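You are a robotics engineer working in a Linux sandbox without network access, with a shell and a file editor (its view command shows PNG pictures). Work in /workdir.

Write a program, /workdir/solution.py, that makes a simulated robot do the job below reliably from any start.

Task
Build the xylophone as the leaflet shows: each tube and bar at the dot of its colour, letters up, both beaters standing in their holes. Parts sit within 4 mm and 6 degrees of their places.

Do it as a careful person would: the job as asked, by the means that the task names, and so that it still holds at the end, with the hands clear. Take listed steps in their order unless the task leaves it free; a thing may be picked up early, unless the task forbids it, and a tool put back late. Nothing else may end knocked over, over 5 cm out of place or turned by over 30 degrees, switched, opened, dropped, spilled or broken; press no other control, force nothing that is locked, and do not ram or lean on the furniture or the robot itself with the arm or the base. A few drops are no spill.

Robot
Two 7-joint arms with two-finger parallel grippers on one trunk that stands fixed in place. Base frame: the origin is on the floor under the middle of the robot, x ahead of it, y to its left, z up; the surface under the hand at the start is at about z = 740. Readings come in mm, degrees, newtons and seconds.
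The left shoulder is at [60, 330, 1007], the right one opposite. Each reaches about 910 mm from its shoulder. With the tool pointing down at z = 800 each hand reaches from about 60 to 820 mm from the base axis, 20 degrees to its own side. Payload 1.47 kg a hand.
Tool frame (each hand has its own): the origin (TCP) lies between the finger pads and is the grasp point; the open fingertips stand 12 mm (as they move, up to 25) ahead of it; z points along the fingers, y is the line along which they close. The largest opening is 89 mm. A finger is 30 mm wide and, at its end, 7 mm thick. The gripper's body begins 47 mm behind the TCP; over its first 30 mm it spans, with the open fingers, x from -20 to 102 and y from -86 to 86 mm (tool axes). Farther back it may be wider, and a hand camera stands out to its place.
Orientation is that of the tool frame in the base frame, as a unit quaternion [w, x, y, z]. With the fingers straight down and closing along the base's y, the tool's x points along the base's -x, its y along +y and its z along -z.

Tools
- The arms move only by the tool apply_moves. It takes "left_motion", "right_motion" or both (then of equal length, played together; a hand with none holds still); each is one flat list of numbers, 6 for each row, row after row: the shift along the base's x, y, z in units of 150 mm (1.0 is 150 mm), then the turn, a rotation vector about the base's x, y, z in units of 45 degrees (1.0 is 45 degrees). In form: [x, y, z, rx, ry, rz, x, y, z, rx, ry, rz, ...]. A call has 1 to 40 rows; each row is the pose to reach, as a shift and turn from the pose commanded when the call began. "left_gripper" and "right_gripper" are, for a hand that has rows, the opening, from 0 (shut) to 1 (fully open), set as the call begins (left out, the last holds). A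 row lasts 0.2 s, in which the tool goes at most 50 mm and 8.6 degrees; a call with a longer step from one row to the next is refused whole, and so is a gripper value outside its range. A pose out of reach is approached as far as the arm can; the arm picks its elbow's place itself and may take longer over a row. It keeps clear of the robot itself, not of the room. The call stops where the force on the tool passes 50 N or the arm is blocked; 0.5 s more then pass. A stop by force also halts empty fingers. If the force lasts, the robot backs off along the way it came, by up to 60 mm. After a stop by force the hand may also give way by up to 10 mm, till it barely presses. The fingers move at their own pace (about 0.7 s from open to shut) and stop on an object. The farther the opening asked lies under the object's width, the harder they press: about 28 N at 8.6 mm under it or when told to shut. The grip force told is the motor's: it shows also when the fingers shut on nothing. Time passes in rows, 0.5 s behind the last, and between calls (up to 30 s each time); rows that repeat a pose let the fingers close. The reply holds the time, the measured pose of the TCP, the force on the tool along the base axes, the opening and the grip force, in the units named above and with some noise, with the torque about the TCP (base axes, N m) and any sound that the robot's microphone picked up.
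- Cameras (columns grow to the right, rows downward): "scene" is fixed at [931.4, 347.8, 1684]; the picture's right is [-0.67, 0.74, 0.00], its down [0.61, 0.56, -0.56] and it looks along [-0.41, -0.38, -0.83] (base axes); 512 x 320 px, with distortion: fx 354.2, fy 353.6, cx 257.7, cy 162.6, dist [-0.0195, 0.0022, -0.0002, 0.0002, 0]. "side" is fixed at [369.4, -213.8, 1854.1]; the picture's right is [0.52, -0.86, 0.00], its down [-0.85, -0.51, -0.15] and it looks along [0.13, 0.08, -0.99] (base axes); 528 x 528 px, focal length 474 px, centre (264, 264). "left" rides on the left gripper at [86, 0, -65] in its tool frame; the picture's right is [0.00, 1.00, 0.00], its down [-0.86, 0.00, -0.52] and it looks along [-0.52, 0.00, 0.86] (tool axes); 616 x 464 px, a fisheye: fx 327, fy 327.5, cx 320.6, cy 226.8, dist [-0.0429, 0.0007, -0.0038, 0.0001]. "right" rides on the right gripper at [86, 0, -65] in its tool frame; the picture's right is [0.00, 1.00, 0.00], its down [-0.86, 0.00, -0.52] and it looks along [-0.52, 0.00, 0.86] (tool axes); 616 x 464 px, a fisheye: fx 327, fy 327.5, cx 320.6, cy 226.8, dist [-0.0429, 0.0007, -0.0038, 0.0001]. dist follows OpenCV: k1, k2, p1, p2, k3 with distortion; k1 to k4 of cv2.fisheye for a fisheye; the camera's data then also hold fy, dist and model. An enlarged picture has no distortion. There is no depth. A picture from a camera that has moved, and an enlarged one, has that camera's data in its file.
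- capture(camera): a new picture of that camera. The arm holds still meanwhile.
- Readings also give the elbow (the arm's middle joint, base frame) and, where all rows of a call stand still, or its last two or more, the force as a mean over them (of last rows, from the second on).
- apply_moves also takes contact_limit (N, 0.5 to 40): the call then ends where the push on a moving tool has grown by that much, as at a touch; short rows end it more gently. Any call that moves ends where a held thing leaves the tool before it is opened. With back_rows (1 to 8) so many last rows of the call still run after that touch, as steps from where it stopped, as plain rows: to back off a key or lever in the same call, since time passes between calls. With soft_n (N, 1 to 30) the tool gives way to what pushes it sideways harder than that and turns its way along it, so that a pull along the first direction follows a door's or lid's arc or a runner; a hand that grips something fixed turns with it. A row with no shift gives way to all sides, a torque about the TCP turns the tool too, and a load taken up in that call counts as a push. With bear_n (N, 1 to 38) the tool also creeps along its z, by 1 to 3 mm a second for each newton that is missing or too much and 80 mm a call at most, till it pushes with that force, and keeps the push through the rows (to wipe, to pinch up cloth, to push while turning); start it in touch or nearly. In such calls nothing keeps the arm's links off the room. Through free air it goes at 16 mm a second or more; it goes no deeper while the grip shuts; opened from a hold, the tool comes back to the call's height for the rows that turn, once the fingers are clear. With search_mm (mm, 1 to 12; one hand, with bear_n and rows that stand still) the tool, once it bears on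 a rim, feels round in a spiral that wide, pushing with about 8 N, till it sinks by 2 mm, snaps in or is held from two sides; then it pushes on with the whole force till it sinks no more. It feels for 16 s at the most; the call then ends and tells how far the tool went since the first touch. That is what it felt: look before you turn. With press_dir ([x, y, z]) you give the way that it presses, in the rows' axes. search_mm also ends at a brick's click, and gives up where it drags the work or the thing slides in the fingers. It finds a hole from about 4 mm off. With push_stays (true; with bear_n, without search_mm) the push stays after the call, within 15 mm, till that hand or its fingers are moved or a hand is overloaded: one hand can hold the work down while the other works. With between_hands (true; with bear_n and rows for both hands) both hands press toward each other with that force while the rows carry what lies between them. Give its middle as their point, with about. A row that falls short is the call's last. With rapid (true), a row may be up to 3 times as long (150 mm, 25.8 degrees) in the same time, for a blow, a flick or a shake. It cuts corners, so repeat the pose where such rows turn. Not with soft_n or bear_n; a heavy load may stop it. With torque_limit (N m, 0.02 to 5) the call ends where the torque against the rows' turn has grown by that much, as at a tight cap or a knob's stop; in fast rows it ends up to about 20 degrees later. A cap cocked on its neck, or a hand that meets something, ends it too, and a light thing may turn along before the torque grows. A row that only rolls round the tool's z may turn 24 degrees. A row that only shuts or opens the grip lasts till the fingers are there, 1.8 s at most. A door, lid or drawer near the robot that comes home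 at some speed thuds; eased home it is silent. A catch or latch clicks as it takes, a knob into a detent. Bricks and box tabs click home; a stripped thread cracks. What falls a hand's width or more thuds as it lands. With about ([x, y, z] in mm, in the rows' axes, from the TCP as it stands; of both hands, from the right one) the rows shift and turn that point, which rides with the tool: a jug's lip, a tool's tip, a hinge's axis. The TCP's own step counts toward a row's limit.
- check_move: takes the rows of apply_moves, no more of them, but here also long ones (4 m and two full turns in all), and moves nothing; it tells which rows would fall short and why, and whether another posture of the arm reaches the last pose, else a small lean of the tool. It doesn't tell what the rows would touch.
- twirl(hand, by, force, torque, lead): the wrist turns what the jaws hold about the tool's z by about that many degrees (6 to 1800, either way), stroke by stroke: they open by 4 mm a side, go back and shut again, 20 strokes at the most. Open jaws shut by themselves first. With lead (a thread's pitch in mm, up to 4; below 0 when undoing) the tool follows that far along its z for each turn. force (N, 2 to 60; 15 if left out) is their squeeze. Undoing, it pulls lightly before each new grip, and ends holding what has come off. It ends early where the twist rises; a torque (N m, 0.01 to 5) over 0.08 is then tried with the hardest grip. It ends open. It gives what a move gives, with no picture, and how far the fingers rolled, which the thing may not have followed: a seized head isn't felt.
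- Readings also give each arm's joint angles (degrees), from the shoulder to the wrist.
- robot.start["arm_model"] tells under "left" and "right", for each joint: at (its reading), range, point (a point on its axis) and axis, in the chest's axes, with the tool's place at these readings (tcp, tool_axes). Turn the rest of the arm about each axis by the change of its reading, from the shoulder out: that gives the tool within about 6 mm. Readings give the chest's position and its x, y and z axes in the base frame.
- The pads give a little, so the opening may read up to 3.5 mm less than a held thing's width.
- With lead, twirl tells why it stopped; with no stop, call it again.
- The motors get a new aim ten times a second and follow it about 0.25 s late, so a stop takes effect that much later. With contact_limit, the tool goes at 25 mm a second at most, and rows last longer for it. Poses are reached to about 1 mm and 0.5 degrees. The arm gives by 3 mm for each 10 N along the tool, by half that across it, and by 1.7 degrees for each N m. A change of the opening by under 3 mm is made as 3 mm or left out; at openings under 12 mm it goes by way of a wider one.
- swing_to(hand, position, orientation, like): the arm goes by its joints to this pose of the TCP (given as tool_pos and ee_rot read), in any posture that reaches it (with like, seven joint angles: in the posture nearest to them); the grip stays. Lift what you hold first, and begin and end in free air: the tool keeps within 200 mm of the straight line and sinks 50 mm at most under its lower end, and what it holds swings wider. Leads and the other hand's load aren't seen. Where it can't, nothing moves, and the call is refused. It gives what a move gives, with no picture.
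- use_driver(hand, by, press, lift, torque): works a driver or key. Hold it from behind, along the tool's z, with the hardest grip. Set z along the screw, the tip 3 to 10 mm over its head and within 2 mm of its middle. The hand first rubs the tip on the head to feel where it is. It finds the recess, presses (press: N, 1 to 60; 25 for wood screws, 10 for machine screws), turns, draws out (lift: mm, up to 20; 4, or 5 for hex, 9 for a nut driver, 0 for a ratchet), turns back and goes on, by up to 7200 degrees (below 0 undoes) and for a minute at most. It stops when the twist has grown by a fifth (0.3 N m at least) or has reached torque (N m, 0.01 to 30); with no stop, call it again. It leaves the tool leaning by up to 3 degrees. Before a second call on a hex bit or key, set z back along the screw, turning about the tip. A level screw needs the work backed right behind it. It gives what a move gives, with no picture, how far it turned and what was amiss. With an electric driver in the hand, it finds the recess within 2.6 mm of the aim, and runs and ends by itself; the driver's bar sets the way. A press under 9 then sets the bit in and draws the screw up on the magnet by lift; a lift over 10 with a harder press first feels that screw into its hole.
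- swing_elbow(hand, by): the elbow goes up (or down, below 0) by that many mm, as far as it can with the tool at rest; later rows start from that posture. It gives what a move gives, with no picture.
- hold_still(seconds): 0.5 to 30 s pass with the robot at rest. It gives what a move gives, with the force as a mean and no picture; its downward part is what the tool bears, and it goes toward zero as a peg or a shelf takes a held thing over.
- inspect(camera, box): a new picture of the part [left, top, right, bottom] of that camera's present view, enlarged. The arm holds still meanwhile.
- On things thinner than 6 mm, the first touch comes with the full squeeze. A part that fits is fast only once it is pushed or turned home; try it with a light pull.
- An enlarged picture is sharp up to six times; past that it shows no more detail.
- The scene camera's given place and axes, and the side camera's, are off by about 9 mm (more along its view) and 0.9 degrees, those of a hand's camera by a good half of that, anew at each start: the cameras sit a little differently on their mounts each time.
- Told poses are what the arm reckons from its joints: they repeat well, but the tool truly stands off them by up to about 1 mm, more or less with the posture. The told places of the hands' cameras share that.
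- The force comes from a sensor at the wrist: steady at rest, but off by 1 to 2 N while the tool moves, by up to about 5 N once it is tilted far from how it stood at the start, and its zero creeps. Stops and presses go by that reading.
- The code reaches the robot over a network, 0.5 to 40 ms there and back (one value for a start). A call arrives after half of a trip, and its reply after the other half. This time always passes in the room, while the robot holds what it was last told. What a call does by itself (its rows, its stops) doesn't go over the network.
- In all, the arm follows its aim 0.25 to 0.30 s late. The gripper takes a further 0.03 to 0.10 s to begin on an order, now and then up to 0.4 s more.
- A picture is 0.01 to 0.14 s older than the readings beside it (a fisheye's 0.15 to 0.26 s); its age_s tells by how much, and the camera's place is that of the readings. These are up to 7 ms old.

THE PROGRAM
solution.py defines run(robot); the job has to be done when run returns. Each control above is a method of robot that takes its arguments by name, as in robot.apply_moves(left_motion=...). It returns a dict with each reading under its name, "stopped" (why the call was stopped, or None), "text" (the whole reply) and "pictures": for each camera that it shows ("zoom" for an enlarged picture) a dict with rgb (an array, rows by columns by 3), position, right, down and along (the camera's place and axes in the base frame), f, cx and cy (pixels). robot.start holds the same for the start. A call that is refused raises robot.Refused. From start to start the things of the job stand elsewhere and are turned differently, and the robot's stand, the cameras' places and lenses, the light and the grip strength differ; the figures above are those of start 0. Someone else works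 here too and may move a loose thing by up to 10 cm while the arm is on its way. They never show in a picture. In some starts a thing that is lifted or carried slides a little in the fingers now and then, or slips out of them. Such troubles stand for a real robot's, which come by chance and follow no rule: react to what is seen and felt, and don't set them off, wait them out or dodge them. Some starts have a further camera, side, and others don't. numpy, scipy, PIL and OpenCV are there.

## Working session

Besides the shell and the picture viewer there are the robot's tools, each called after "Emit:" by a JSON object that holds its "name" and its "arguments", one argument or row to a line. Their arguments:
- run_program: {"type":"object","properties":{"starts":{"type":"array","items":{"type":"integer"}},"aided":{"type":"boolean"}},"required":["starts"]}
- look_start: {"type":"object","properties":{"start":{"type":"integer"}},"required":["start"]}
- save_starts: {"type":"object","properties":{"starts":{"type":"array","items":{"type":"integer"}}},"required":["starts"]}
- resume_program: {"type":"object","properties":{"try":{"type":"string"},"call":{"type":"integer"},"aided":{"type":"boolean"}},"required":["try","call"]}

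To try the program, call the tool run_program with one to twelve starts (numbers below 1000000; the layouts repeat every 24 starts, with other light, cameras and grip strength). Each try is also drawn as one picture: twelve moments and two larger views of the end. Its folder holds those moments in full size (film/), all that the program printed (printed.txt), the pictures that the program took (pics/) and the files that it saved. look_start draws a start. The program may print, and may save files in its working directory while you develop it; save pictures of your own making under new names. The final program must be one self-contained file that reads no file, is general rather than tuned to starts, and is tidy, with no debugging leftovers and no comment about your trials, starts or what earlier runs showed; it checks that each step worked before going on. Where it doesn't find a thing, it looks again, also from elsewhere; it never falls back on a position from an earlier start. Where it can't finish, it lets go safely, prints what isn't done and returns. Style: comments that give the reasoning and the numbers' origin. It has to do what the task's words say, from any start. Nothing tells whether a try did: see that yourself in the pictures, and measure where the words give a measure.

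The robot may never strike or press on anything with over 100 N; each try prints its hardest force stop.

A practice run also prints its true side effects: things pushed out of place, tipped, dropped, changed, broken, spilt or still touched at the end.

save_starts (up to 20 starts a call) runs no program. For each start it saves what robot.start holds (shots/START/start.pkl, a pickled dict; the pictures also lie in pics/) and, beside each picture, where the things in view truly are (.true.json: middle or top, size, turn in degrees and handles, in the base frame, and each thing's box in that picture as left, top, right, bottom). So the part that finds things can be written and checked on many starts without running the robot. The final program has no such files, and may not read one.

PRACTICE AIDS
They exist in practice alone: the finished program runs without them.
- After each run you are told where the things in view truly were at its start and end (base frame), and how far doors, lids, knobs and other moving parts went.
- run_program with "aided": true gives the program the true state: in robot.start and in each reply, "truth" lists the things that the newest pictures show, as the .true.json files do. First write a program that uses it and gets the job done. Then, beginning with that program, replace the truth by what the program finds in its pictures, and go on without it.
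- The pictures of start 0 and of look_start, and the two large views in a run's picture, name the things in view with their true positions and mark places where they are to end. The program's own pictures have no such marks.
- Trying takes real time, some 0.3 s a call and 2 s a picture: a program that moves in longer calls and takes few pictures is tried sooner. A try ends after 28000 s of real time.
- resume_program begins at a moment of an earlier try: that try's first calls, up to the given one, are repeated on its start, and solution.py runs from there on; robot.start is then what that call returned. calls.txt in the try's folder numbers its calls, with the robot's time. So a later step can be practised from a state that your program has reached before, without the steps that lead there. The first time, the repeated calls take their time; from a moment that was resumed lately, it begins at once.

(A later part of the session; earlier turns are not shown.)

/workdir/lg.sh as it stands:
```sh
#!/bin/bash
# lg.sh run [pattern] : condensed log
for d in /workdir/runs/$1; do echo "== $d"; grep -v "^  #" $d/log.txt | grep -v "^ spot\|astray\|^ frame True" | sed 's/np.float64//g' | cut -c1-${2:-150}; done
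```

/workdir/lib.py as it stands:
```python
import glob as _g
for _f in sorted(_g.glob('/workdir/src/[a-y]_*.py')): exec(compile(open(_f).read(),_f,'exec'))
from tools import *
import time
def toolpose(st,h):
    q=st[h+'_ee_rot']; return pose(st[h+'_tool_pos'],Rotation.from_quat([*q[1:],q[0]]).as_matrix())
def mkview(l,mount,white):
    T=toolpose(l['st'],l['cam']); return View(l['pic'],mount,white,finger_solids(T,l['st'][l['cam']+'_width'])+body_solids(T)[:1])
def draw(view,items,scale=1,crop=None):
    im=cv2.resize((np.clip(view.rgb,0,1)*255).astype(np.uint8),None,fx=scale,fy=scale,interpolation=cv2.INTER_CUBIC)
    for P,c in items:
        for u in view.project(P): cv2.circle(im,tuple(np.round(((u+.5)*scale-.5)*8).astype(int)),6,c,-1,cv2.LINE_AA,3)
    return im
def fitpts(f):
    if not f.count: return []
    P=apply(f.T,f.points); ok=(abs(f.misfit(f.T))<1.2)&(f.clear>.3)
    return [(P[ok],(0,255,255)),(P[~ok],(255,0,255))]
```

```bash
cd /workdir; grep -h BOARD runs/019*/log.txt; ./lg.sh 019_start58 120 | awk '/INSTALL orange bar/{f=1} /INSTALL yellow bar/{f=0} /INSTALL beater 1/{f=1} f' | head -130
```

```text
BOARD ('[755 182.4]', np.float64(-1.0), 0.99, 95)
BOARD ('[708.8 282.4]', np.float64(1.6), 1.0, 109)
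BOARD ('[754.9 387.4]', np.float64(0.3), 1.0, 113)
BOARD ('[755.2 234.5]', np.float64(-0.1), 1.0, 101)
INSTALL orange bar call 307 cpu 215
 close v67 0.79 [793 -362 760] err[-1 1 1] tilt27/27
 PICK 14.0 r az50 tilt44 lean-16 open 76 direct
SETBACK #313 the fingers shut to 0 mm, not 34
 close v69 0.22 False 
 SPOT v70 orange bar 0.92 [820 -374 759] err[-1 1 5] tilt3/0
 close v71 0.97 [819 -371 755] err[-1 4 1] tilt1/0
 close v72 0.91 [821 -374 756] err[2 1 2] tilt1/0
 PICK 6.8 r az56 tilt30 lean1 open 59 direct
SETBACK #339 it isn't seen well in the fingers
SETBACK #340 the right arm was stopped: stopped in row 6 (right hand): the held thing left the tool
 SPOT v75 orange bar 0.86 [444 243 833] err[-194 156 -53] tilt62/7
 close v76 0.68 [548 122 842] err[-102 36 -44] tilt65/7
 close v77 0.83 [668 251 778] err[30 164 -102] tilt116/7
 close v78 0.52 False 
 SPOT v75 orange bar 0.69 [422 283 811] err[-223 191 -76] tilt47/7
 close v79 0.19 False 
 SPOT v80 orange bar 0.61 [844 -29 810] err[198 -112 -78] tilt38/7
 close v81 0.64 [730 13 761] err[80 -73 -121] tilt100/7
 close v82 0.42 False 
 SPOT v80 orange bar 0.52 [831 -2 840] err[184 -84 -46] tilt60/7
 SPOT v83 orange bar 0.94 [642 88 891] err[-2 0 1] tilt6/7
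 close v84 0.75 [642 87 890] err[-3 0 0] tilt4/7
 close v85 0.85 [644 88 890] err[-1 0 0] tilt8/7
 PICK 3.1 l az37 tilt11 lean6 open 48 direct
 grip v86 0.78/109 best0.80 [0.1 0.7 -2.4 0.1 1 0.2] err[-1 -1 2] tilt1/0
 grip v87 0.76/109 best0.76 [-0.4 0.1 0.5 -0.2 -0.4 0] err[-2 -1 1] tilt0/0
 peck in az-2 tilt15 lean0
 let go [654 56 876] tilt 0
 CHECK v88 orange bar 0.8 [-0.3 0.9 1.5 0.3 0.1 0] err[0 -1 2] tilt0/0
INSTALL beater 1 call 484 cpu 453
 close v105 0.96 [710 241 917] err[-1 -1 0] tilt0/0
 PICK 3.0 l az30 tilt61 lean-0 open 40 direct
   TEXT ['heard: thud']
INJECT at [677 98 1071]
SETBACK #496 injected drop
 SPOT v107 beater 1 0.58 [925 203 782] err[289 -91 -60] tilt87/2
 SPOT v108 beater 1 0.91 [665 315 754] err[-40 -33 -7] tilt162/2
 close v109 0.85 [668 308 752] err[-1 -1 -13] tilt87/86
 close v110 0.74 [666 308 768] err[-8 -1 7] tilt90/86
 close v111 0.66 [667 311 765] err[-10 12 44] tilt120/86
 close v112 0.89 [668 310 769] err[-1 1 3] tilt87/86
 close v113 0.32 False 
 SPOT v114 beater 1 0.89 [666 309 752] err[-1 1 -13] tilt87/86
 close v115 0.9 [668 308 752] err[0 -1 -13] tilt87/86
 close v116 0.52 False 
 SPOT v117 beater 1 0.88 [667 310 752] err[0 1 -13] tilt87/86
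 close v118 0.9 [669 308 752] err[0 -1 -13] tilt87/86
 close v119 0.95 [666 309 768] err[-1 0 2] tilt86/86
 close v120 0.92 [667 308 768] err[0 0 3] tilt87/86
 DRAG 7.2 l az96 tilt31 lean0 [-46 14 0]
 close v121 0.82 [645 310 767] err[-1 -1 2] tilt87/86
 close v122 0.88 [645 310 768] err[-1 0 6] tilt89/86
 close v123 0.89 [645 309 767] err[-1 -1 4] tilt88/86
 close v124 0.9 [645 310 768] err[-1 0 5] tilt89/86
 PICK 10.0 l az85 tilt-27 lean15 open 23 direct
 grip v125 0.94/40 best0.94 [0.2 1.5 0.6 0 0 0] err[-4 2 1] tilt0/2
 tip v126 [0 0 0 0 0 0] sup 0.54 socket 0.00 [0 0] err[-4 2 1] tilt0/2
 grip v127 0.95/40 best0.95 [0.2 0.2 0 0 0 0] err[-4 2 1] tilt0/2
 tip v128 [0 0 0 0 0 0] sup 0.50 socket 0.00 [0 0] err[-4 2 1] tilt0/2
 peck MISS az-78 tilt61 lean-0
 grip v129 0.98/40 best0.98 [0 0 0 0 0 0] err[-3 3 1] tilt0/1
 tip v130 [0 0 0 0 0 0] sup 0.47 socket 0.00 [0 0] err[-3 3 1] tilt0/1
 grip v131 0.93/40 best0.93 [0 0 0 0 0 0] err[-4 2 1] tilt0/2
 tip v132 [0 0 0 0 0 0] sup 0.50 socket 0.00 [0 0] err[-4 2 1] tilt0/2
 peck MISS az-77 tilt61 lean-0
 grip v133 0.95/40 best0.95 [0.3 -0.3 0.1 0 0 0] err[-3 2 1] tilt0/1
 tip v134 [0 0 0 0 0 0] sup 0.50 socket 0.00 [0 0] err[-3 2 1] tilt0/1
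 grip v135 0.98/40 best0.98 [-0.3 -0.1 0.1 0 0 0] err[-3 2 1] tilt0/1
 tip v136 [0 0 0 0 0 0] sup 0.47 socket 0.00 [0 0] err[-3 2 1] tilt0/1
 peck MISS az-77 tilt61 lean0
 grip v137 0.95/40 best0.95 [0.1 -0.3 -0.1 0 0 0] err[-1 2 1] tilt0/1
 tip v138 [0 0 0 0 3.4 0] sup 0.95 socket 0.00 [0 0] err[0 -3 1] tilt4/1
 grip v139 0.95/40 best0.98 [0.1 0 0.1 0 0 0] err[0 -3 1] tilt0/3
 tip v140 [0 0 0 -0.1 -1.3 -0.2] sup 0.84 socket 0.00 [0 0] err[-1 -1 1] tilt1/3
 peck MISS az-77 tilt59 lean-0
 grip v141 0.88/40 best0.88 [-0.2 0 0 0 0 0] err[-2 -1 1] tilt0/2
 tip v142 [0 0 0 -0.2 -22.7 -0.5] sup 0.58 socket 0.00 [0 0] err[-9 29 7] tilt23/2
SETBACK #615 it can't be put there as it is held
 grip v143 0.14/40 best0.99 [1.7 0.1 3.8 0 0 0] err[1 -4 22] tilt87/72
 let go [517 -44 763] tilt 87
 close v145 1.0 [515 -42 752] err[-2 1 0] tilt87/87
 close v146 0.99 [516 -42 752] err[0 0 0] tilt87/87
 PICK 10.1 l az89 tilt-17 lean-0 open 23 direct
 grip v147 0.98/40 best0.98 [-0.1 1.1 -1.9 0 0 0] err[-2 -1 0] tilt0/0
 tip v148 [0 0 0 0.1 0.3 0.2] sup 0.87 socket 0.00 [0 0] err[-1 0 0] tilt0/0
 grip v149 1.00/40 best1.00 [-0.1 -0.1 -0.2 0 0 0] err[-2 -1 0] tilt0/0
 tip v150 [0 0 0 0 -0.1 0] sup 0.95 socket 0.00 [0 0] err[-2 0 0] tilt0/0
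 peck in az-2 tilt70 lean-0
 let go [681 -184 963] tilt 0
 CHECK-NO v151 beater 1 0.0 [0 0 0 0 0 0] err[-2 0 -33] tilt0/0
SETBACK #651 it isn't seen in its place
 close v153 0.04 False 
 SPOT v154 beater 1 1.0 [685 -186 962] err[1 -1 -1] tilt0/2
 CHECK v155 beater 1 1.0 [4.1 -4.1 -2 0 0 0] err[2 -1 -2] tilt0/2
 close v155 0.92 [682 -182 963] err[-2 3 0] tilt0/2
INSTALL beater 2 call 668 cpu 540
 close v156 0.7 [711 326 918] err[0 2 0] tilt0/2
 PICK 1.1 l az-30 tilt24 lean-0 open 40 direct
INJECT at [696 268 995]
SETBACK #679 injected drop
 SPOT v158 beater 2 0.89 [692 152 752] err[-1 0 0] tilt87/87
 close v159 0.84 [691 152 752] err[-1 -1 0] tilt87/87
 close v160 0.35 False 
 SPOT v161 beater 2 0.86 [692 152 752] err[0 0 0] tilt87/87
 close v162 0.86 [691 153 752] err[-2 0 0] tilt87/87
 close v163 0.75 [690 153 752] err[-138 -72 0] tilt87/87
 close v164 0.2 False 
 SPOT v165 beater 2 0.91 [692 153 752] err[-1 1 0] tilt87/87
 close v166 0.94 [692 152 752] err[-1 0 0] tilt87/87
 close v167 0.49 False 
 SPOT v168 beater 2 0.85 [692 152 752] err[-1 0 0] tilt87/87
 close v169 0.91 [692 152 752] err[-1 0 0] tilt87/87
 close v170 0.36 False 
 SPOT v171 beater 2 0.89 [693 153 752] err[0 1 0] tilt87/87
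 close v172 0.91 [692 152 752] err[-1 0 0] tilt87/87
 close v173 0.39 False 
 SPOT v174 beater 2 0.85 [692 153 752] err[-1 1 0] tilt87/87
 close v175 0.89 [692 153 752] err[-1 1 0] tilt87/87
 close v176 0.83 [691 153 752] err[-2 0 0] tilt87/87
 DRAG 14.0 l az-44 tilt31 lean0 [18 8 0]
 close v177 0.23 False 
 SPOT v178 beater 2 0.89 [700 153 752] err[0 0 0] tilt87/87
 close v179 0.87 [698 153 752] err[-1 0 0] tilt87/87
 close v180 0.29 False 
 SPOT v181 beater 2 0.84 [699 153 752] err[-1 0 0] tilt87/87
 close v182 0.88 [698 152 752] err[-2 0 0] tilt87/87
 close v183 0.43 False 
 SPOT v184 beater 2 0.88 [699 153 752] err[-1 0 0] tilt87/87
 close v185 0.81 [698 152 752] err[-1 -1 0] tilt87/87
```

```bash
cd /workdir && export OMP_NUM_THREADS=1 && python3 dbg.py 019_start58 160: 164: 167: 113: 128: 151: 74: 75: 77:
```

```text
(no output)
```

View /workdir/v/a.png

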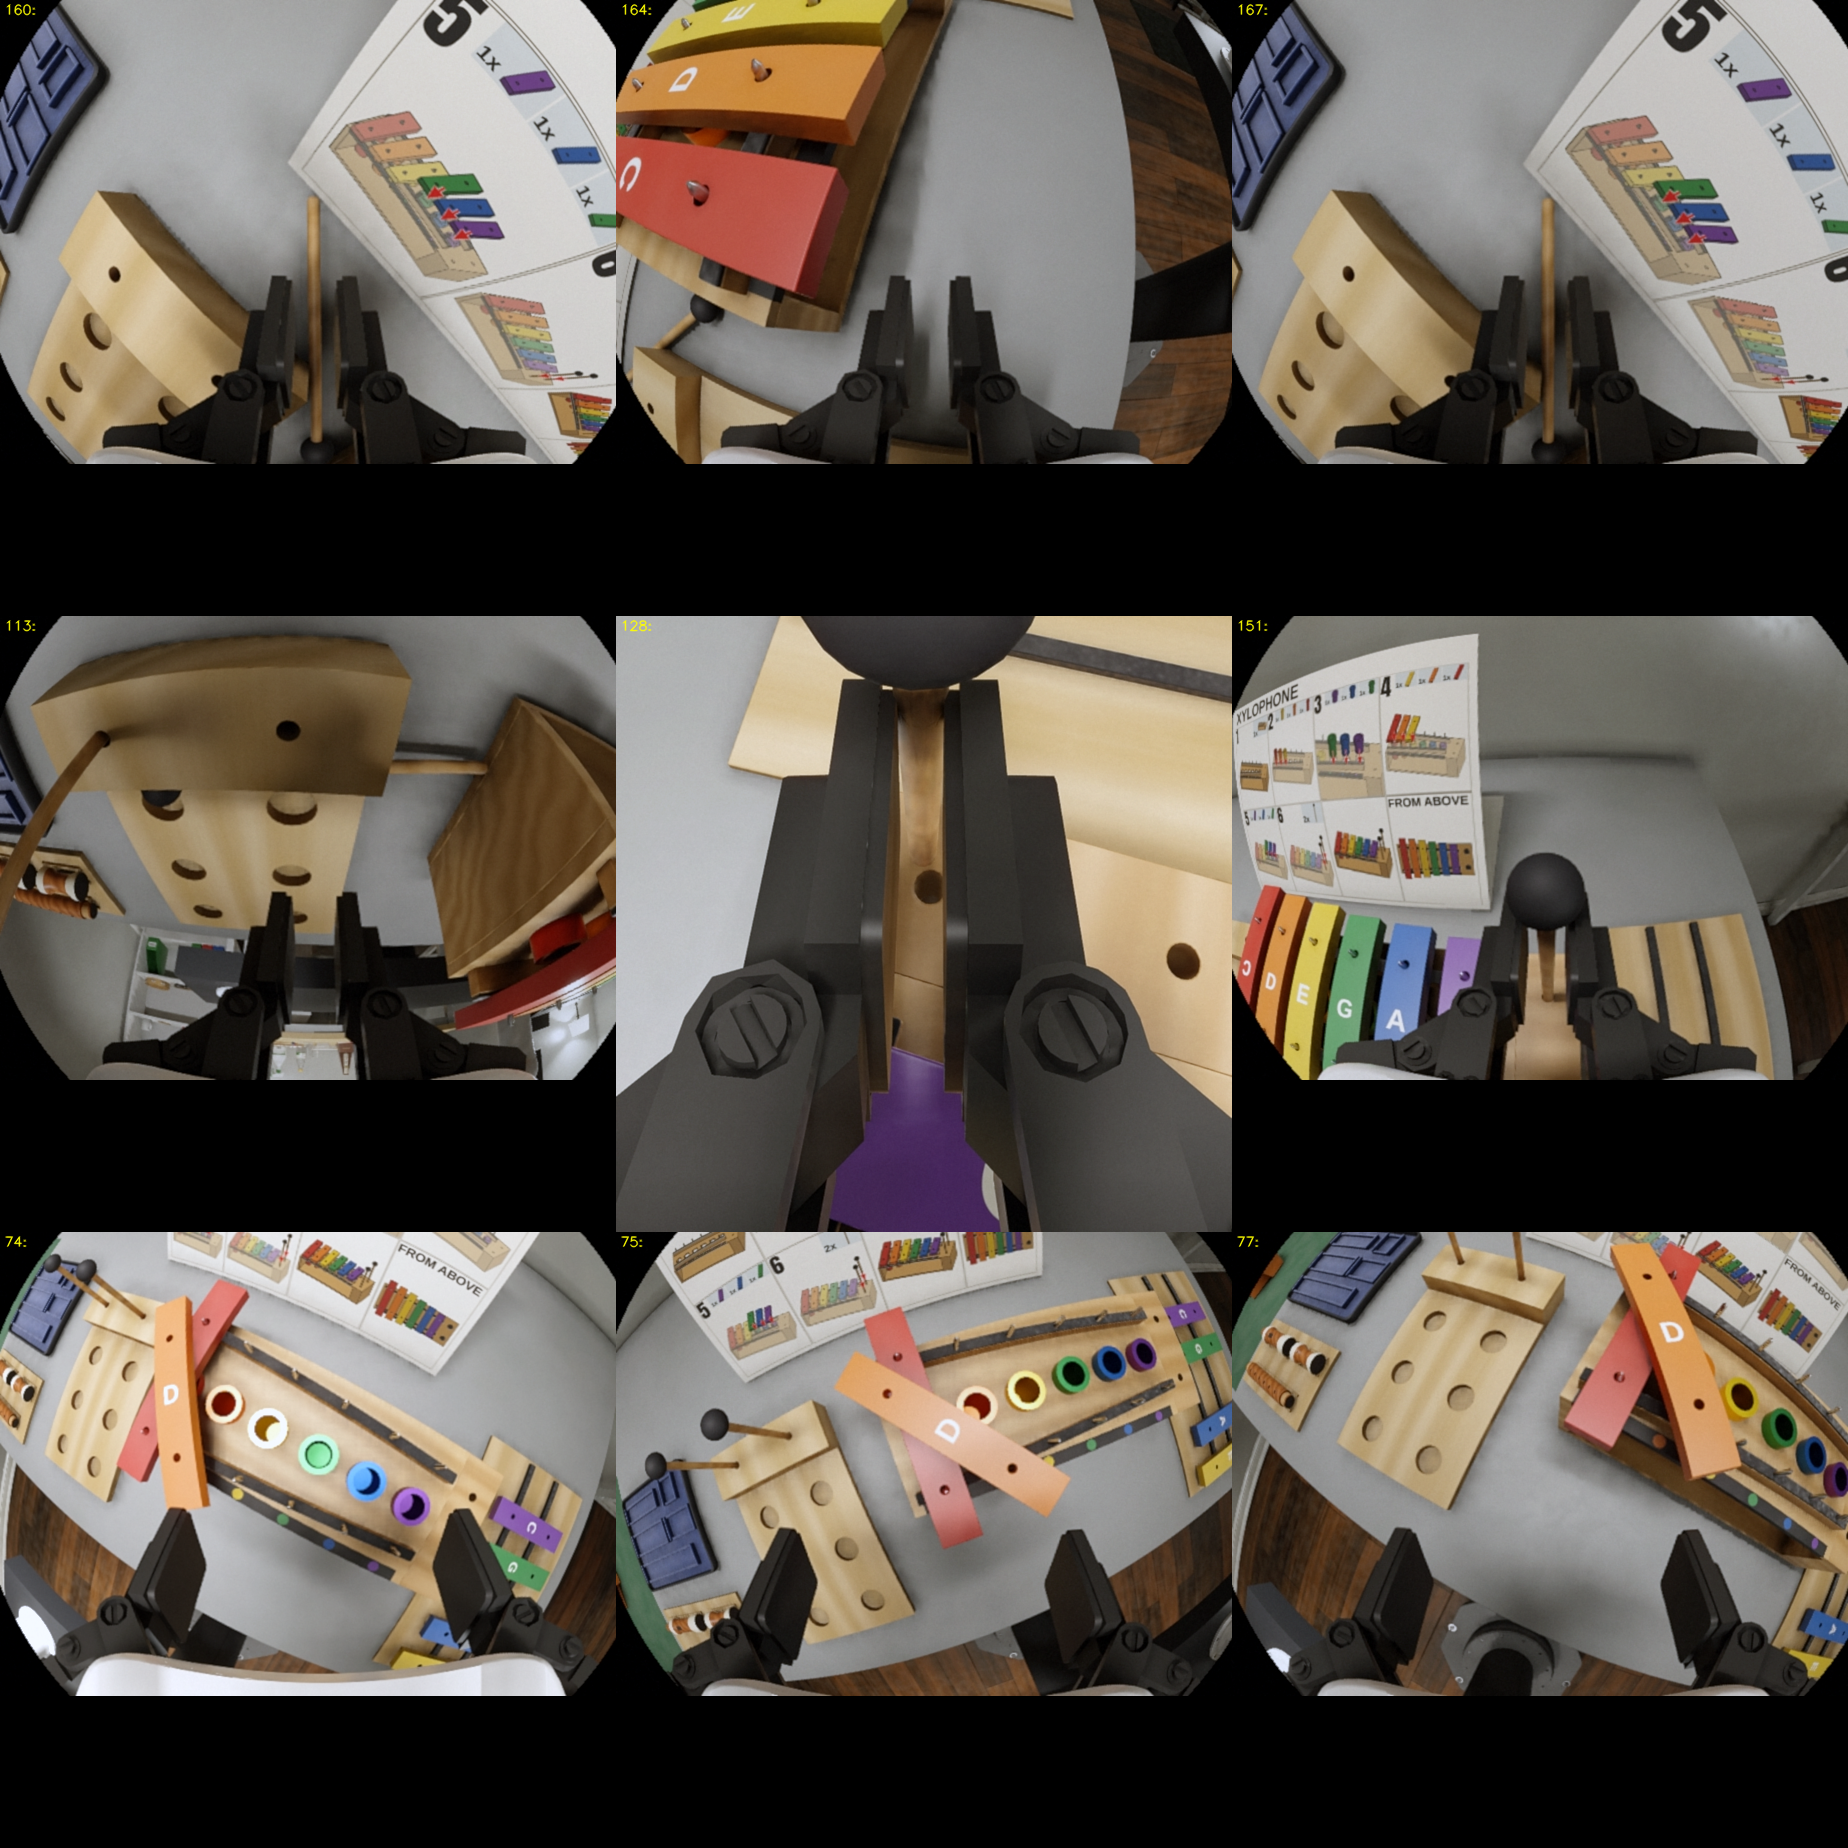

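```bash
cd /workdir; ls; wc -l src/*.py
```

```text
G.pkl
R.npy
base.py
build.py
cal.pkl
cal2.pkl
cam.py
camb.py
dbg.py
dev_tail.py
dz.py
e1.py
e2.py
ed.py
fh.py
geo.py
kin.py
lg.sh
lib.py
mkres.py
moved.py
o1.txt
o2.txt
p1.py
p2.py
p3.py
p4.py
p5.py
pics
res.py
runs
shots
solution.py
src
src_ctx2
src_ctx3
src_ctx4
src_ctx5
src_ctx6
start0
t1.py
t10.py
t11.py
t12.py
t13.py
t14.py
t15.py
t16.py
t17.py
t18.py
t19.py
t2.py
t20.py
t21.py
t22.py
t23.py
t24.py
t25.py
t26.py
t27.py
t3.py
t4.py
t5.py
t5a.txt
t5b.txt
t6.py
t7.py
t8.py
t9.py
tools.py
v
x1.py
  147 src/a_head.py
  241 src/b_view.py
  114 src/c_frame.py
  436 src/d_parts.py
  221 src/e_arm.py
  122 src/f_plan.py
  287 src/g_scene.py
  400 src/h_job.py
 1968 total
```

```bash
cd /workdir; cat src/a_head.py src/b_view.py
```

```text
"""Builds the xylophone in the leaflet's order: six tubes, six bars, two beaters.

Everything is found with the two hand cameras, by fitting the known shapes of the parts to
the edges in a picture. Each camera's mount is first calibrated on the frame. For the tight
fits, the held part and the frame are measured in one and the same picture, so that errors of
the arm and of the camera's place cancel. Lengths are in mm, angles in degrees, and a pose is
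a 4 x 4 matrix in the base frame unless said otherwise.
"""
import contextlib
import functools
import itertools
from collections import namedtuple

import cv2
import numpy as np
from scipy.ndimage import maximum_filter1d
from scipy.optimize import least_squares
from scipy.spatial.transform import Rotation

# ---------------------------------------------------------------- geometry

X, Y, Z = np.eye(3)
inv = np.linalg.inv
norm = np.linalg.norm


def pose(position=(0, 0, 0), axes=np.eye(3)):
    T = np.eye(4)
    T[:3, :3], T[:3, 3] = axes, position
    return T


def turn(axis, degrees):
    return pose(axes=Rotation.from_rotvec(np.multiply(axis, degrees), degrees=True).as_matrix())


def apply(T, points):
    return np.asarray(points, float) @ T[:3, :3].T + T[:3, 3]


def unit(v):
    return v / np.maximum(norm(v, axis=-1, keepdims=True), 1e-9)


def nudge(T, d):
    """T shifted by d[:3] and turned about its own origin by d[3:], both in base axes."""
    return pose(T[:3, 3] + d[:3], turn(d[3:], 1)[:3, :3] @ T[:3, :3])


def gap(A, B):
    """The d for which nudge(A, d) is B."""
    rotation = Rotation.from_matrix(B[:3, :3] @ A[:3, :3].T)
    return np.r_[B[:3, 3] - A[:3, 3], rotation.as_rotvec(degrees=True)]


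def raised(T, height):
    return pose(Z * height) @ T


def heading(v):
    return np.degrees(np.arctan2(v[1], v[0]))


def angle(a, b):
    return np.degrees(np.arccos(np.clip(unit(a) @ unit(b), -1, 1)))


def wrap(degrees):
    return (degrees + 180) % 360 - 180


def ramp(x, low, high):
    """0 at low, 1 at high, straight between."""
    return np.clip((x - low) / (high - low), 0, 1)


def grid(*axes):
    return np.stack(np.meshgrid(*axes, indexing="ij"), -1).reshape(-1, len(axes)).astype(float)


class Solid:
    """A box, or a cylinder along its z, that can be hit or can hide what lies behind it."""

    def __init__(self, T, low, high, round_=False):
        self.T = T @ pose(np.add(low, high) / 2)
        self.half = np.abs(np.subtract(high, low)) / 2
        self.round = round_
        extent = np.abs(self.T[:3, :3]) @ self.half
        self.low, self.high = self.T[:3, 3] - extent, self.T[:3, 3] + extent

    def local(self, points):
        return (points - self.T[:3, 3]) @ self.T[:3, :3]

    def distance(self, points):
        """Below 0 for points inside."""
        x, y, z = np.tensordot(self.T[:3, :3].T, points - self.T[:3, 3], (1, -1))
        a = (np.sqrt(x * x + y * y) if self.round else np.abs(x)) - self.half[0]
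        b = np.minimum(a, 0) if self.round else np.abs(y) - self.half[1]
        c = np.abs(z) - self.half[2]
        outside = np.sqrt(np.maximum(a, 0) ** 2 + np.maximum(b, 0) ** 2 + np.maximum(c, 0) ** 2)
        return outside + np.minimum(np.maximum(np.maximum(a, b), c), 0)

    def hides(self, eye, points, grow):
        """Whether the lines of sight pass through the solid, grown by so many mm."""
        start = self.local(eye)
        way = self.local(points) - start + 1e-9
        half = self.half + grow
        a, b = (-half - start) / way, (half - start) / way
        enter, leave = np.minimum(a, b), np.maximum(a, b)
        if self.round:
            square = (way[:, :2] ** 2).sum(1)
            middle = -way[:, :2] @ start[:2] / square
            spread = middle ** 2 - (start[:2] @ start[:2] - half[0] ** 2) / square
            spread = np.sign(spread) * np.sqrt(np.abs(spread))
            enter[:, :2], leave[:, :2] = (middle - spread)[:, None], (middle + spread)[:, None]
        return np.maximum(enter.max(1), 0) < np.minimum(leave.min(1), 1)

    def surface(self, step):
        counts = np.ceil(2 * self.half / step).astype(int) + 1
        p = grid(*(np.linspace(-1, 1, n) for n in counts))
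        p = p[np.abs(p).max(1) > 0.999]
        if self.round:
            flat = p[:, :2]
            p[:, :2] = unit(flat) * np.abs(flat).max(1, keepdims=True)
        return apply(self.T, p * self.half)


def cylinder(T, radius, z0, z1):
    return Solid(T, (-radius, -radius, z0), (radius, radius, z1), True)


def hidden(eye, points, solids, grow):
    out = np.zeros(len(points), bool)
    for solid in solids:
        out |= solid.hides(eye, points, grow)
    return out


def clearance(points, solids, enough=100.0):
    """The least distance from the points (last two axes) to any of the solids, up to enough."""
    least = np.full(points.shape[:-2], float(enough))
    flat = points.reshape(-1, 3).T.copy()
    low, high = flat.min(1) - enough, flat.max(1) + enough
    for solid in solids:
        if (solid.low < high).all() and (solid.high > low).all():
            least = np.minimum(least, solid.distance(points).min(-1))
    return least

# ---------------------------------------------------------------- pictures

COLOURS = ("red", "orange", "yellow", "green", "blue", "purple")
# Middle and half-width of each paint's hue, and the saturation from which it begins to count
# and counts fully. Orange and yellow lie next to the wood, so they must be more saturated.
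PAINT = {"red": (3, 15, 0.15, 0.35), "orange": (26, 13, 0.45, 0.62), "yellow": (51, 14, 0.22, 0.48),
         "green": (130, 40, 0.10, 0.25), "blue": (215, 20, 0.16, 0.32),
         "purple": (275, 28, 0.12, 0.28)}
# What an edge looks like on the way out: any change, brighter, much darker, or the paint ends.
ANY, BRIGHTER, STARK, PAINT_ENDS = range(4)


class View:
    """One picture of a hand camera, with the camera's corrected place."""

    def __init__(self, picture, mount, white, screens=()):
        axes = np.stack([picture["right"], picture["down"], picture["along"]], 1)
        self.told = pose(picture["position"], Rotation.from_matrix(axes).as_matrix())
        self.T = self.told @ nudge(np.eye(4), mount)
        self.eye = self.T[:3, 3]
        self.focal = np.array([picture["f"], picture.get("fy", picture["f"])])
        self.centre = np.array([picture["cx"], picture["cy"]])
        self.fisheye = picture["dist"] if picture.get("model") == "fisheye" else None
        self.rgb = picture["rgb"].astype(np.float32) / 255 / np.float32(white)
        self.screens = list(screens)        # the own fingers, which hide a part of the picture
        self.maps = {"rgb": self.rgb,
                     "hsv": cv2.cvtColor(cv2.GaussianBlur(self.rgb, (0, 0), 0.8), cv2.COLOR_RGB2HSV)}

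    def project(self, points):
        c = (points - self.eye) @ self.T[:3, :3]
        side = np.hypot(c[..., 0], c[..., 1]) + 1e-9
        theta = np.arctan2(side, c[..., 2])
        if self.fisheye is None:
            radius = np.tan(np.minimum(theta, 1.4))
        else:
            radius = theta * np.polyval([*self.fisheye[::-1], 1], np.minimum(theta, 1.3) ** 2)
        return c[..., :2] * (radius / side)[..., None] * self.focal + self.centre

    def inside(self, uv, border=3):
        """In the picture, and in the circle that the fisheye lights (about 57 degrees)."""
        size = np.array(self.rgb.shape[1::-1])
        ok = ((uv > border) & (uv < size - 1 - border)).all(-1)
        if self.fisheye is not None:
            ok &= norm((uv - self.centre) / self.focal, axis=-1) < 0.96
        return ok

    def sees(self, points, screens=()):
        return (self.inside(self.project(points))
                & ~hidden(self.eye, points, [*self.screens, *screens], 2.0))

    def map(self, name):
        """A picture that tells, from 0 to 1, how much each pixel looks like the named stuff."""
        if name not in self.maps:
            hue, saturation, value = cv2.split(self.map("hsv"))
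            bright = value / np.percentile(value, 80)
            if name == "dark":      # grey or black, and darker than what lies round it
                against = value / (cv2.dilate(value, np.ones((61, 61))) + 0.02)
                result = ramp(against, 0.68, 0.45) * ramp(saturation * against, 0.20, 0.10)
            elif name == "uneven":  # near an edge; grain and noise stay below 0.05
                soft = np.sqrt(cv2.GaussianBlur(self.rgb, (0, 0), 1.5))
                result = ramp(cv2.morphologyEx(soft, cv2.MORPH_GRADIENT, np.ones((5, 5))).max(2), 0, 0.1)
            elif name == "wood":    # pale where the light is strong, unlike the dark floor
                result = (ramp(np.abs(hue - 38), 26, 16) * ramp(saturation, 0.06, 0.16)
                          * ramp(bright, 0.4, 0.65))
                result = np.maximum(result, 0.7 * ramp(value, 0.90, 0.97))
            else:
                middle, width, low, high = PAINT[name]
                result = (ramp(np.abs(wrap(hue - middle)), width, width / 2)
                          * ramp(saturation, low, high) * ramp(bright, 0.08, 0.2))
                if name == "yellow":    # glare turns this paint, and no other, quite white
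                    result = np.maximum(result, 0.4 * ramp(value, 0.85, 0.95) * ramp(saturation, 0.3, 0.2))
            self.maps[name] = result.astype(np.float32)
        return self.maps[name]

    def sample(self, name, uv):
        """The named map at pixels given as rows by columns by 2."""
        return cv2.remap(self.map(name), uv.astype(np.float32), None, cv2.INTER_LINEAR)

    def share(self, name, points, screens=()):
        """The mean of a map over those of the points that are in sight (0 if none is)."""
        points = points[self.sees(points, screens)]
        return float(self.sample(name, self.project(points)[None]).mean()) if len(points) else 0.0


def white_of(rgb):
    """The camera's colour cast, taken from the grey table and the white leaflet."""
    pixels = rgb.reshape(-1, 3)[::7].astype(float)
    white = np.ones(3)
    for tolerance in (0.3, 0.15, 0.1):
        high, low = (pixels / white).max(1), (pixels / white).min(1)
        grey = pixels[(high > 60) & (high < 235) & (high - low < tolerance * high)]
        if len(grey) > 100:
            white = np.median(grey / grey.mean(1, keepdims=True), 0)
    return white


# A shape has edges, as seen from a given eye, and may have a paint. The edges are rows of:
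# point, direction along the edge, direction outward, look.
Shape = namedtuple("Shape", "edges paint")


def line(a, b, outward, look, step=5.0):
    a, b = np.asarray(a, float), np.asarray(b, float)
    n = max(2, int(norm(b - a) / step))
    points = a + (b - a) * ((np.arange(n) + 0.5) / n)[:, None]
    return np.hstack([points, np.tile([*unit(b - a), *outward, look], (n, 1))])


def arc(centre, radius, look, n, middle=0.0, span=360.0):
    a = np.radians(middle + span * ((np.arange(n) + 0.5) / n - 0.5))
    outward = np.stack([np.cos(a), np.sin(a), np.zeros(n)], 1)
    return np.hstack([centre + radius * outward, np.cross(Z, outward), outward,
                      np.full((n, 1), look)])


def flanks(eye, radius, z0, z1, look, step=3.0):
    """The two lines along which the eye sees a cylinder about the z axis end."""
    spread = np.degrees(np.arccos(radius / max(radius, norm(eye[:2]))))
    sides = [turn(Z, heading(eye) + s * spread)[:3, 0] for s in (1, -1)]
    return np.vstack([line(radius * n + Z * z0, radius * n + Z * z1, n, look, step) for n in sides])


def placed_edges(T, edges):
    turned = edges[:, 3:9].reshape(-1, 3) @ T[:3, :3].T
    return np.hstack([apply(T, edges[:, :3]), turned.reshape(-1, 6), edges[:, 9:]])


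def match_edges(view, edges, paint, reach):
    """Looks across each model edge, reach pixels each way, for the step that suits it best.

    Returns the pixels found, the directions looked in, and how clear each step is (0 to 1).
    """
    points, look = edges[:, :3], edges[:, 9:]
    uv = view.project(points)
    along = unit(view.project(points + 0.2 * edges[:, 3:6]) - uv)
    across = along[:, ::-1] * [1, -1]
    across *= np.where(((view.project(points + 0.2 * edges[:, 6:9]) - uv) * across).sum(1) < 0,
                       -1, 1)[:, None]
    steps = np.arange(-reach - 1, reach + 1.01, 0.5)
    ray = uv[:, None] + steps[None, :, None] * across[:, None]
    rgb = sum(view.sample("rgb", ray + k * along[:, None]) for k in (-1, 0, 1)) / 3
    change = np.sqrt(rgb[:, 4:]) - np.sqrt(rgb[:, :-4])     # the root lifts edges in the shade
    ray, steps = ray[:, 2:-2], steps[2:-2]
    strength, plain = norm(change, axis=2), norm(rgb[:, 4:] - rgb[:, :-4], axis=2)
    rises = change.sum(2) > 0
    suits = np.where(look == BRIGHTER, rises, np.where(look == STARK, ~rises * ramp(plain, 0.07, 0.16), 1))
    if paint:
        # Glare can bleach the paint, so a step without it still counts for a little.
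        drop = (view.sample(paint, ray - 2.5 * across[:, None])
                - view.sample(paint, ray + 2.5 * across[:, None]))
        suits = np.where(look == PAINT_ENDS, np.clip(0.3 + drop, 0.05, 1), suits)
    peak = np.zeros(strength.shape, bool)
    peak[:, 1:-1] = (strength[:, 1:-1] >= strength[:, :-2]) & (strength[:, 1:-1] > strength[:, 2:])
    worth = peak * suits * strength / (strength + 0.12)
    best = (worth * np.exp(-(steps / reach) ** 2)).argmax(1)
    # The root also shifts an edge toward its dark side, so its place comes from the plain values.
    rows = np.arange(len(best))
    near = np.clip(best[:, None] + np.arange(-2, 3), 1, len(steps) - 2)
    top = near[rows, plain[rows[:, None], near].argmax(1)]
    a, b, c = (plain[rows, top + k] for k in (-1, 0, 1))
    offset = steps[top] + np.clip(0.25 * (a - c) / np.minimum(a - 2 * b + c, -1e-6), -0.25, 0.25)
    return uv + offset[:, None] * across, across, ramp(worth[rows, best], 0.04, 0.25)


class Fit:
    """A shape's pose, refined on the edges of one picture.

    slack holds how far the guess may be off (three shifts and three turns, along the given
    axes); reach is how far, in mm, the edges are looked for at first. support is the share of
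    the visible edges that were found where the fitted shape puts them.
    """

    def __init__(self, view, shape, guess, slack, reach=4.0, screens=(), axes=np.eye(3)):
        self.view, self.T, self.support, self.count = view, guess, 0.0, 0
        prior = np.kron(np.eye(2), axes.T) / np.asarray(slack, float)[:, None]
        scale = view.focal[0] / norm(guess[:3, 3] - view.eye)
        for width in np.geomspace(max(3.0, reach * scale), 2.5, 5).round()[[0, 0, 1, 2, 2, 3, 4, 4]]:
            local = shape.edges(apply(inv(self.T), view.eye))
            local = local[view.sees(apply(self.T, local[:, :3]), screens)]
            if len(local) < 12:
                return
            self.points = local[:, :3]
            self.found, self.across, self.clear = match_edges(
                view, placed_edges(self.T, local), shape.paint, width)
            for _ in range(3):
                self.improve(guess, prior, width / 4)
        self.count = len(local)
        self.support = float((self.clear * (np.abs(self.misfit(self.T)) < 1.2)).mean())

    def misfit(self, T):
        return ((self.view.project(apply(T, self.points)) - self.found) * self.across).sum(1)

    def improve(self, guess, prior, outlier):
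        """One Gauss-Newton step. Neighbouring samples err alike, hence a whole pixel as error."""
        error = self.misfit(self.T)
        slope = np.stack([self.misfit(nudge(self.T, d)) - error for d in np.eye(6) * 0.01], 1) * 100
        weight = np.sqrt(self.clear) / (1 + (error / outlier) ** 2)
        A = np.vstack([slope * weight[:, None], prior])
        b = np.r_[error * weight, prior @ gap(guess, self.T)]
        self.T = nudge(self.T, -np.linalg.lstsq(A, b, rcond=None)[0])


def scan(view, layers, centre, radius, yaws, cell, count, screens=()):
    """Slides and turns a template over the picture, as seen from above.

    A layer is (map's name, points, weight); the points' x and y count from the thing's origin
    and their z is the height in the room. Points out of sight score a fixed 0.3, so a thing
    that is partly hidden can still win. Returns the best places as (score, x, y, yaw).
    """
    n = int(radius / cell)
    pad = int(max(norm(points[:, :2], axis=1).max() for _, points, _ in layers) / cell) + 2
    ticks = np.arange(-n - pad, n + pad + 1) * cell
    plans, taps = {}, []
    for name, points, weight in layers:
        for point in points:
            key = (name, 3 * round(point[2] / 3))
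            if key not in plans:
                plane = grid(ticks + centre[0], ticks + centre[1], [key[1]])
                uv = view.project(plane).reshape(len(ticks), -1, 2)
                seen = view.sees(plane, screens).reshape(len(ticks), -1)
                plan = np.where(seen, view.sample(name, uv), 0.3).astype(np.float32)
                plans[key] = cv2.GaussianBlur(plan, (0, 0), 0.6)
            taps.append((plans[key], point, np.float32(weight / len(points))))
    spots = np.array([point for _, point, _ in taps])
    size = 2 * n + 1
    scores = np.zeros((len(yaws), size, size), np.float32)
    for score, yaw in zip(scores, yaws):
        cells = (apply(turn(Z, yaw), spots)[:, :2] / cell).round().astype(int) + pad
        for (plan, _, weight), (i, j) in zip(taps, cells):
            score += weight * plan[i:i + size, j:j + size]
    best = []
    for _ in range(count):
        k, i, j = np.unravel_index(scores.argmax(), scores.shape)
        best.append((float(scores[k, i, j]), centre[0] + (i - n) * cell, centre[1] + (j - n) * cell,
                     float(yaws[k])))
        near = int(15 / cell)
        alike = np.abs(wrap(np.asarray(yaws) - yaws[k])) < 25
        scores[alike, max(0, i - near):i + near + 1, max(0, j - near):j + near + 1] = -9
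    return best
```

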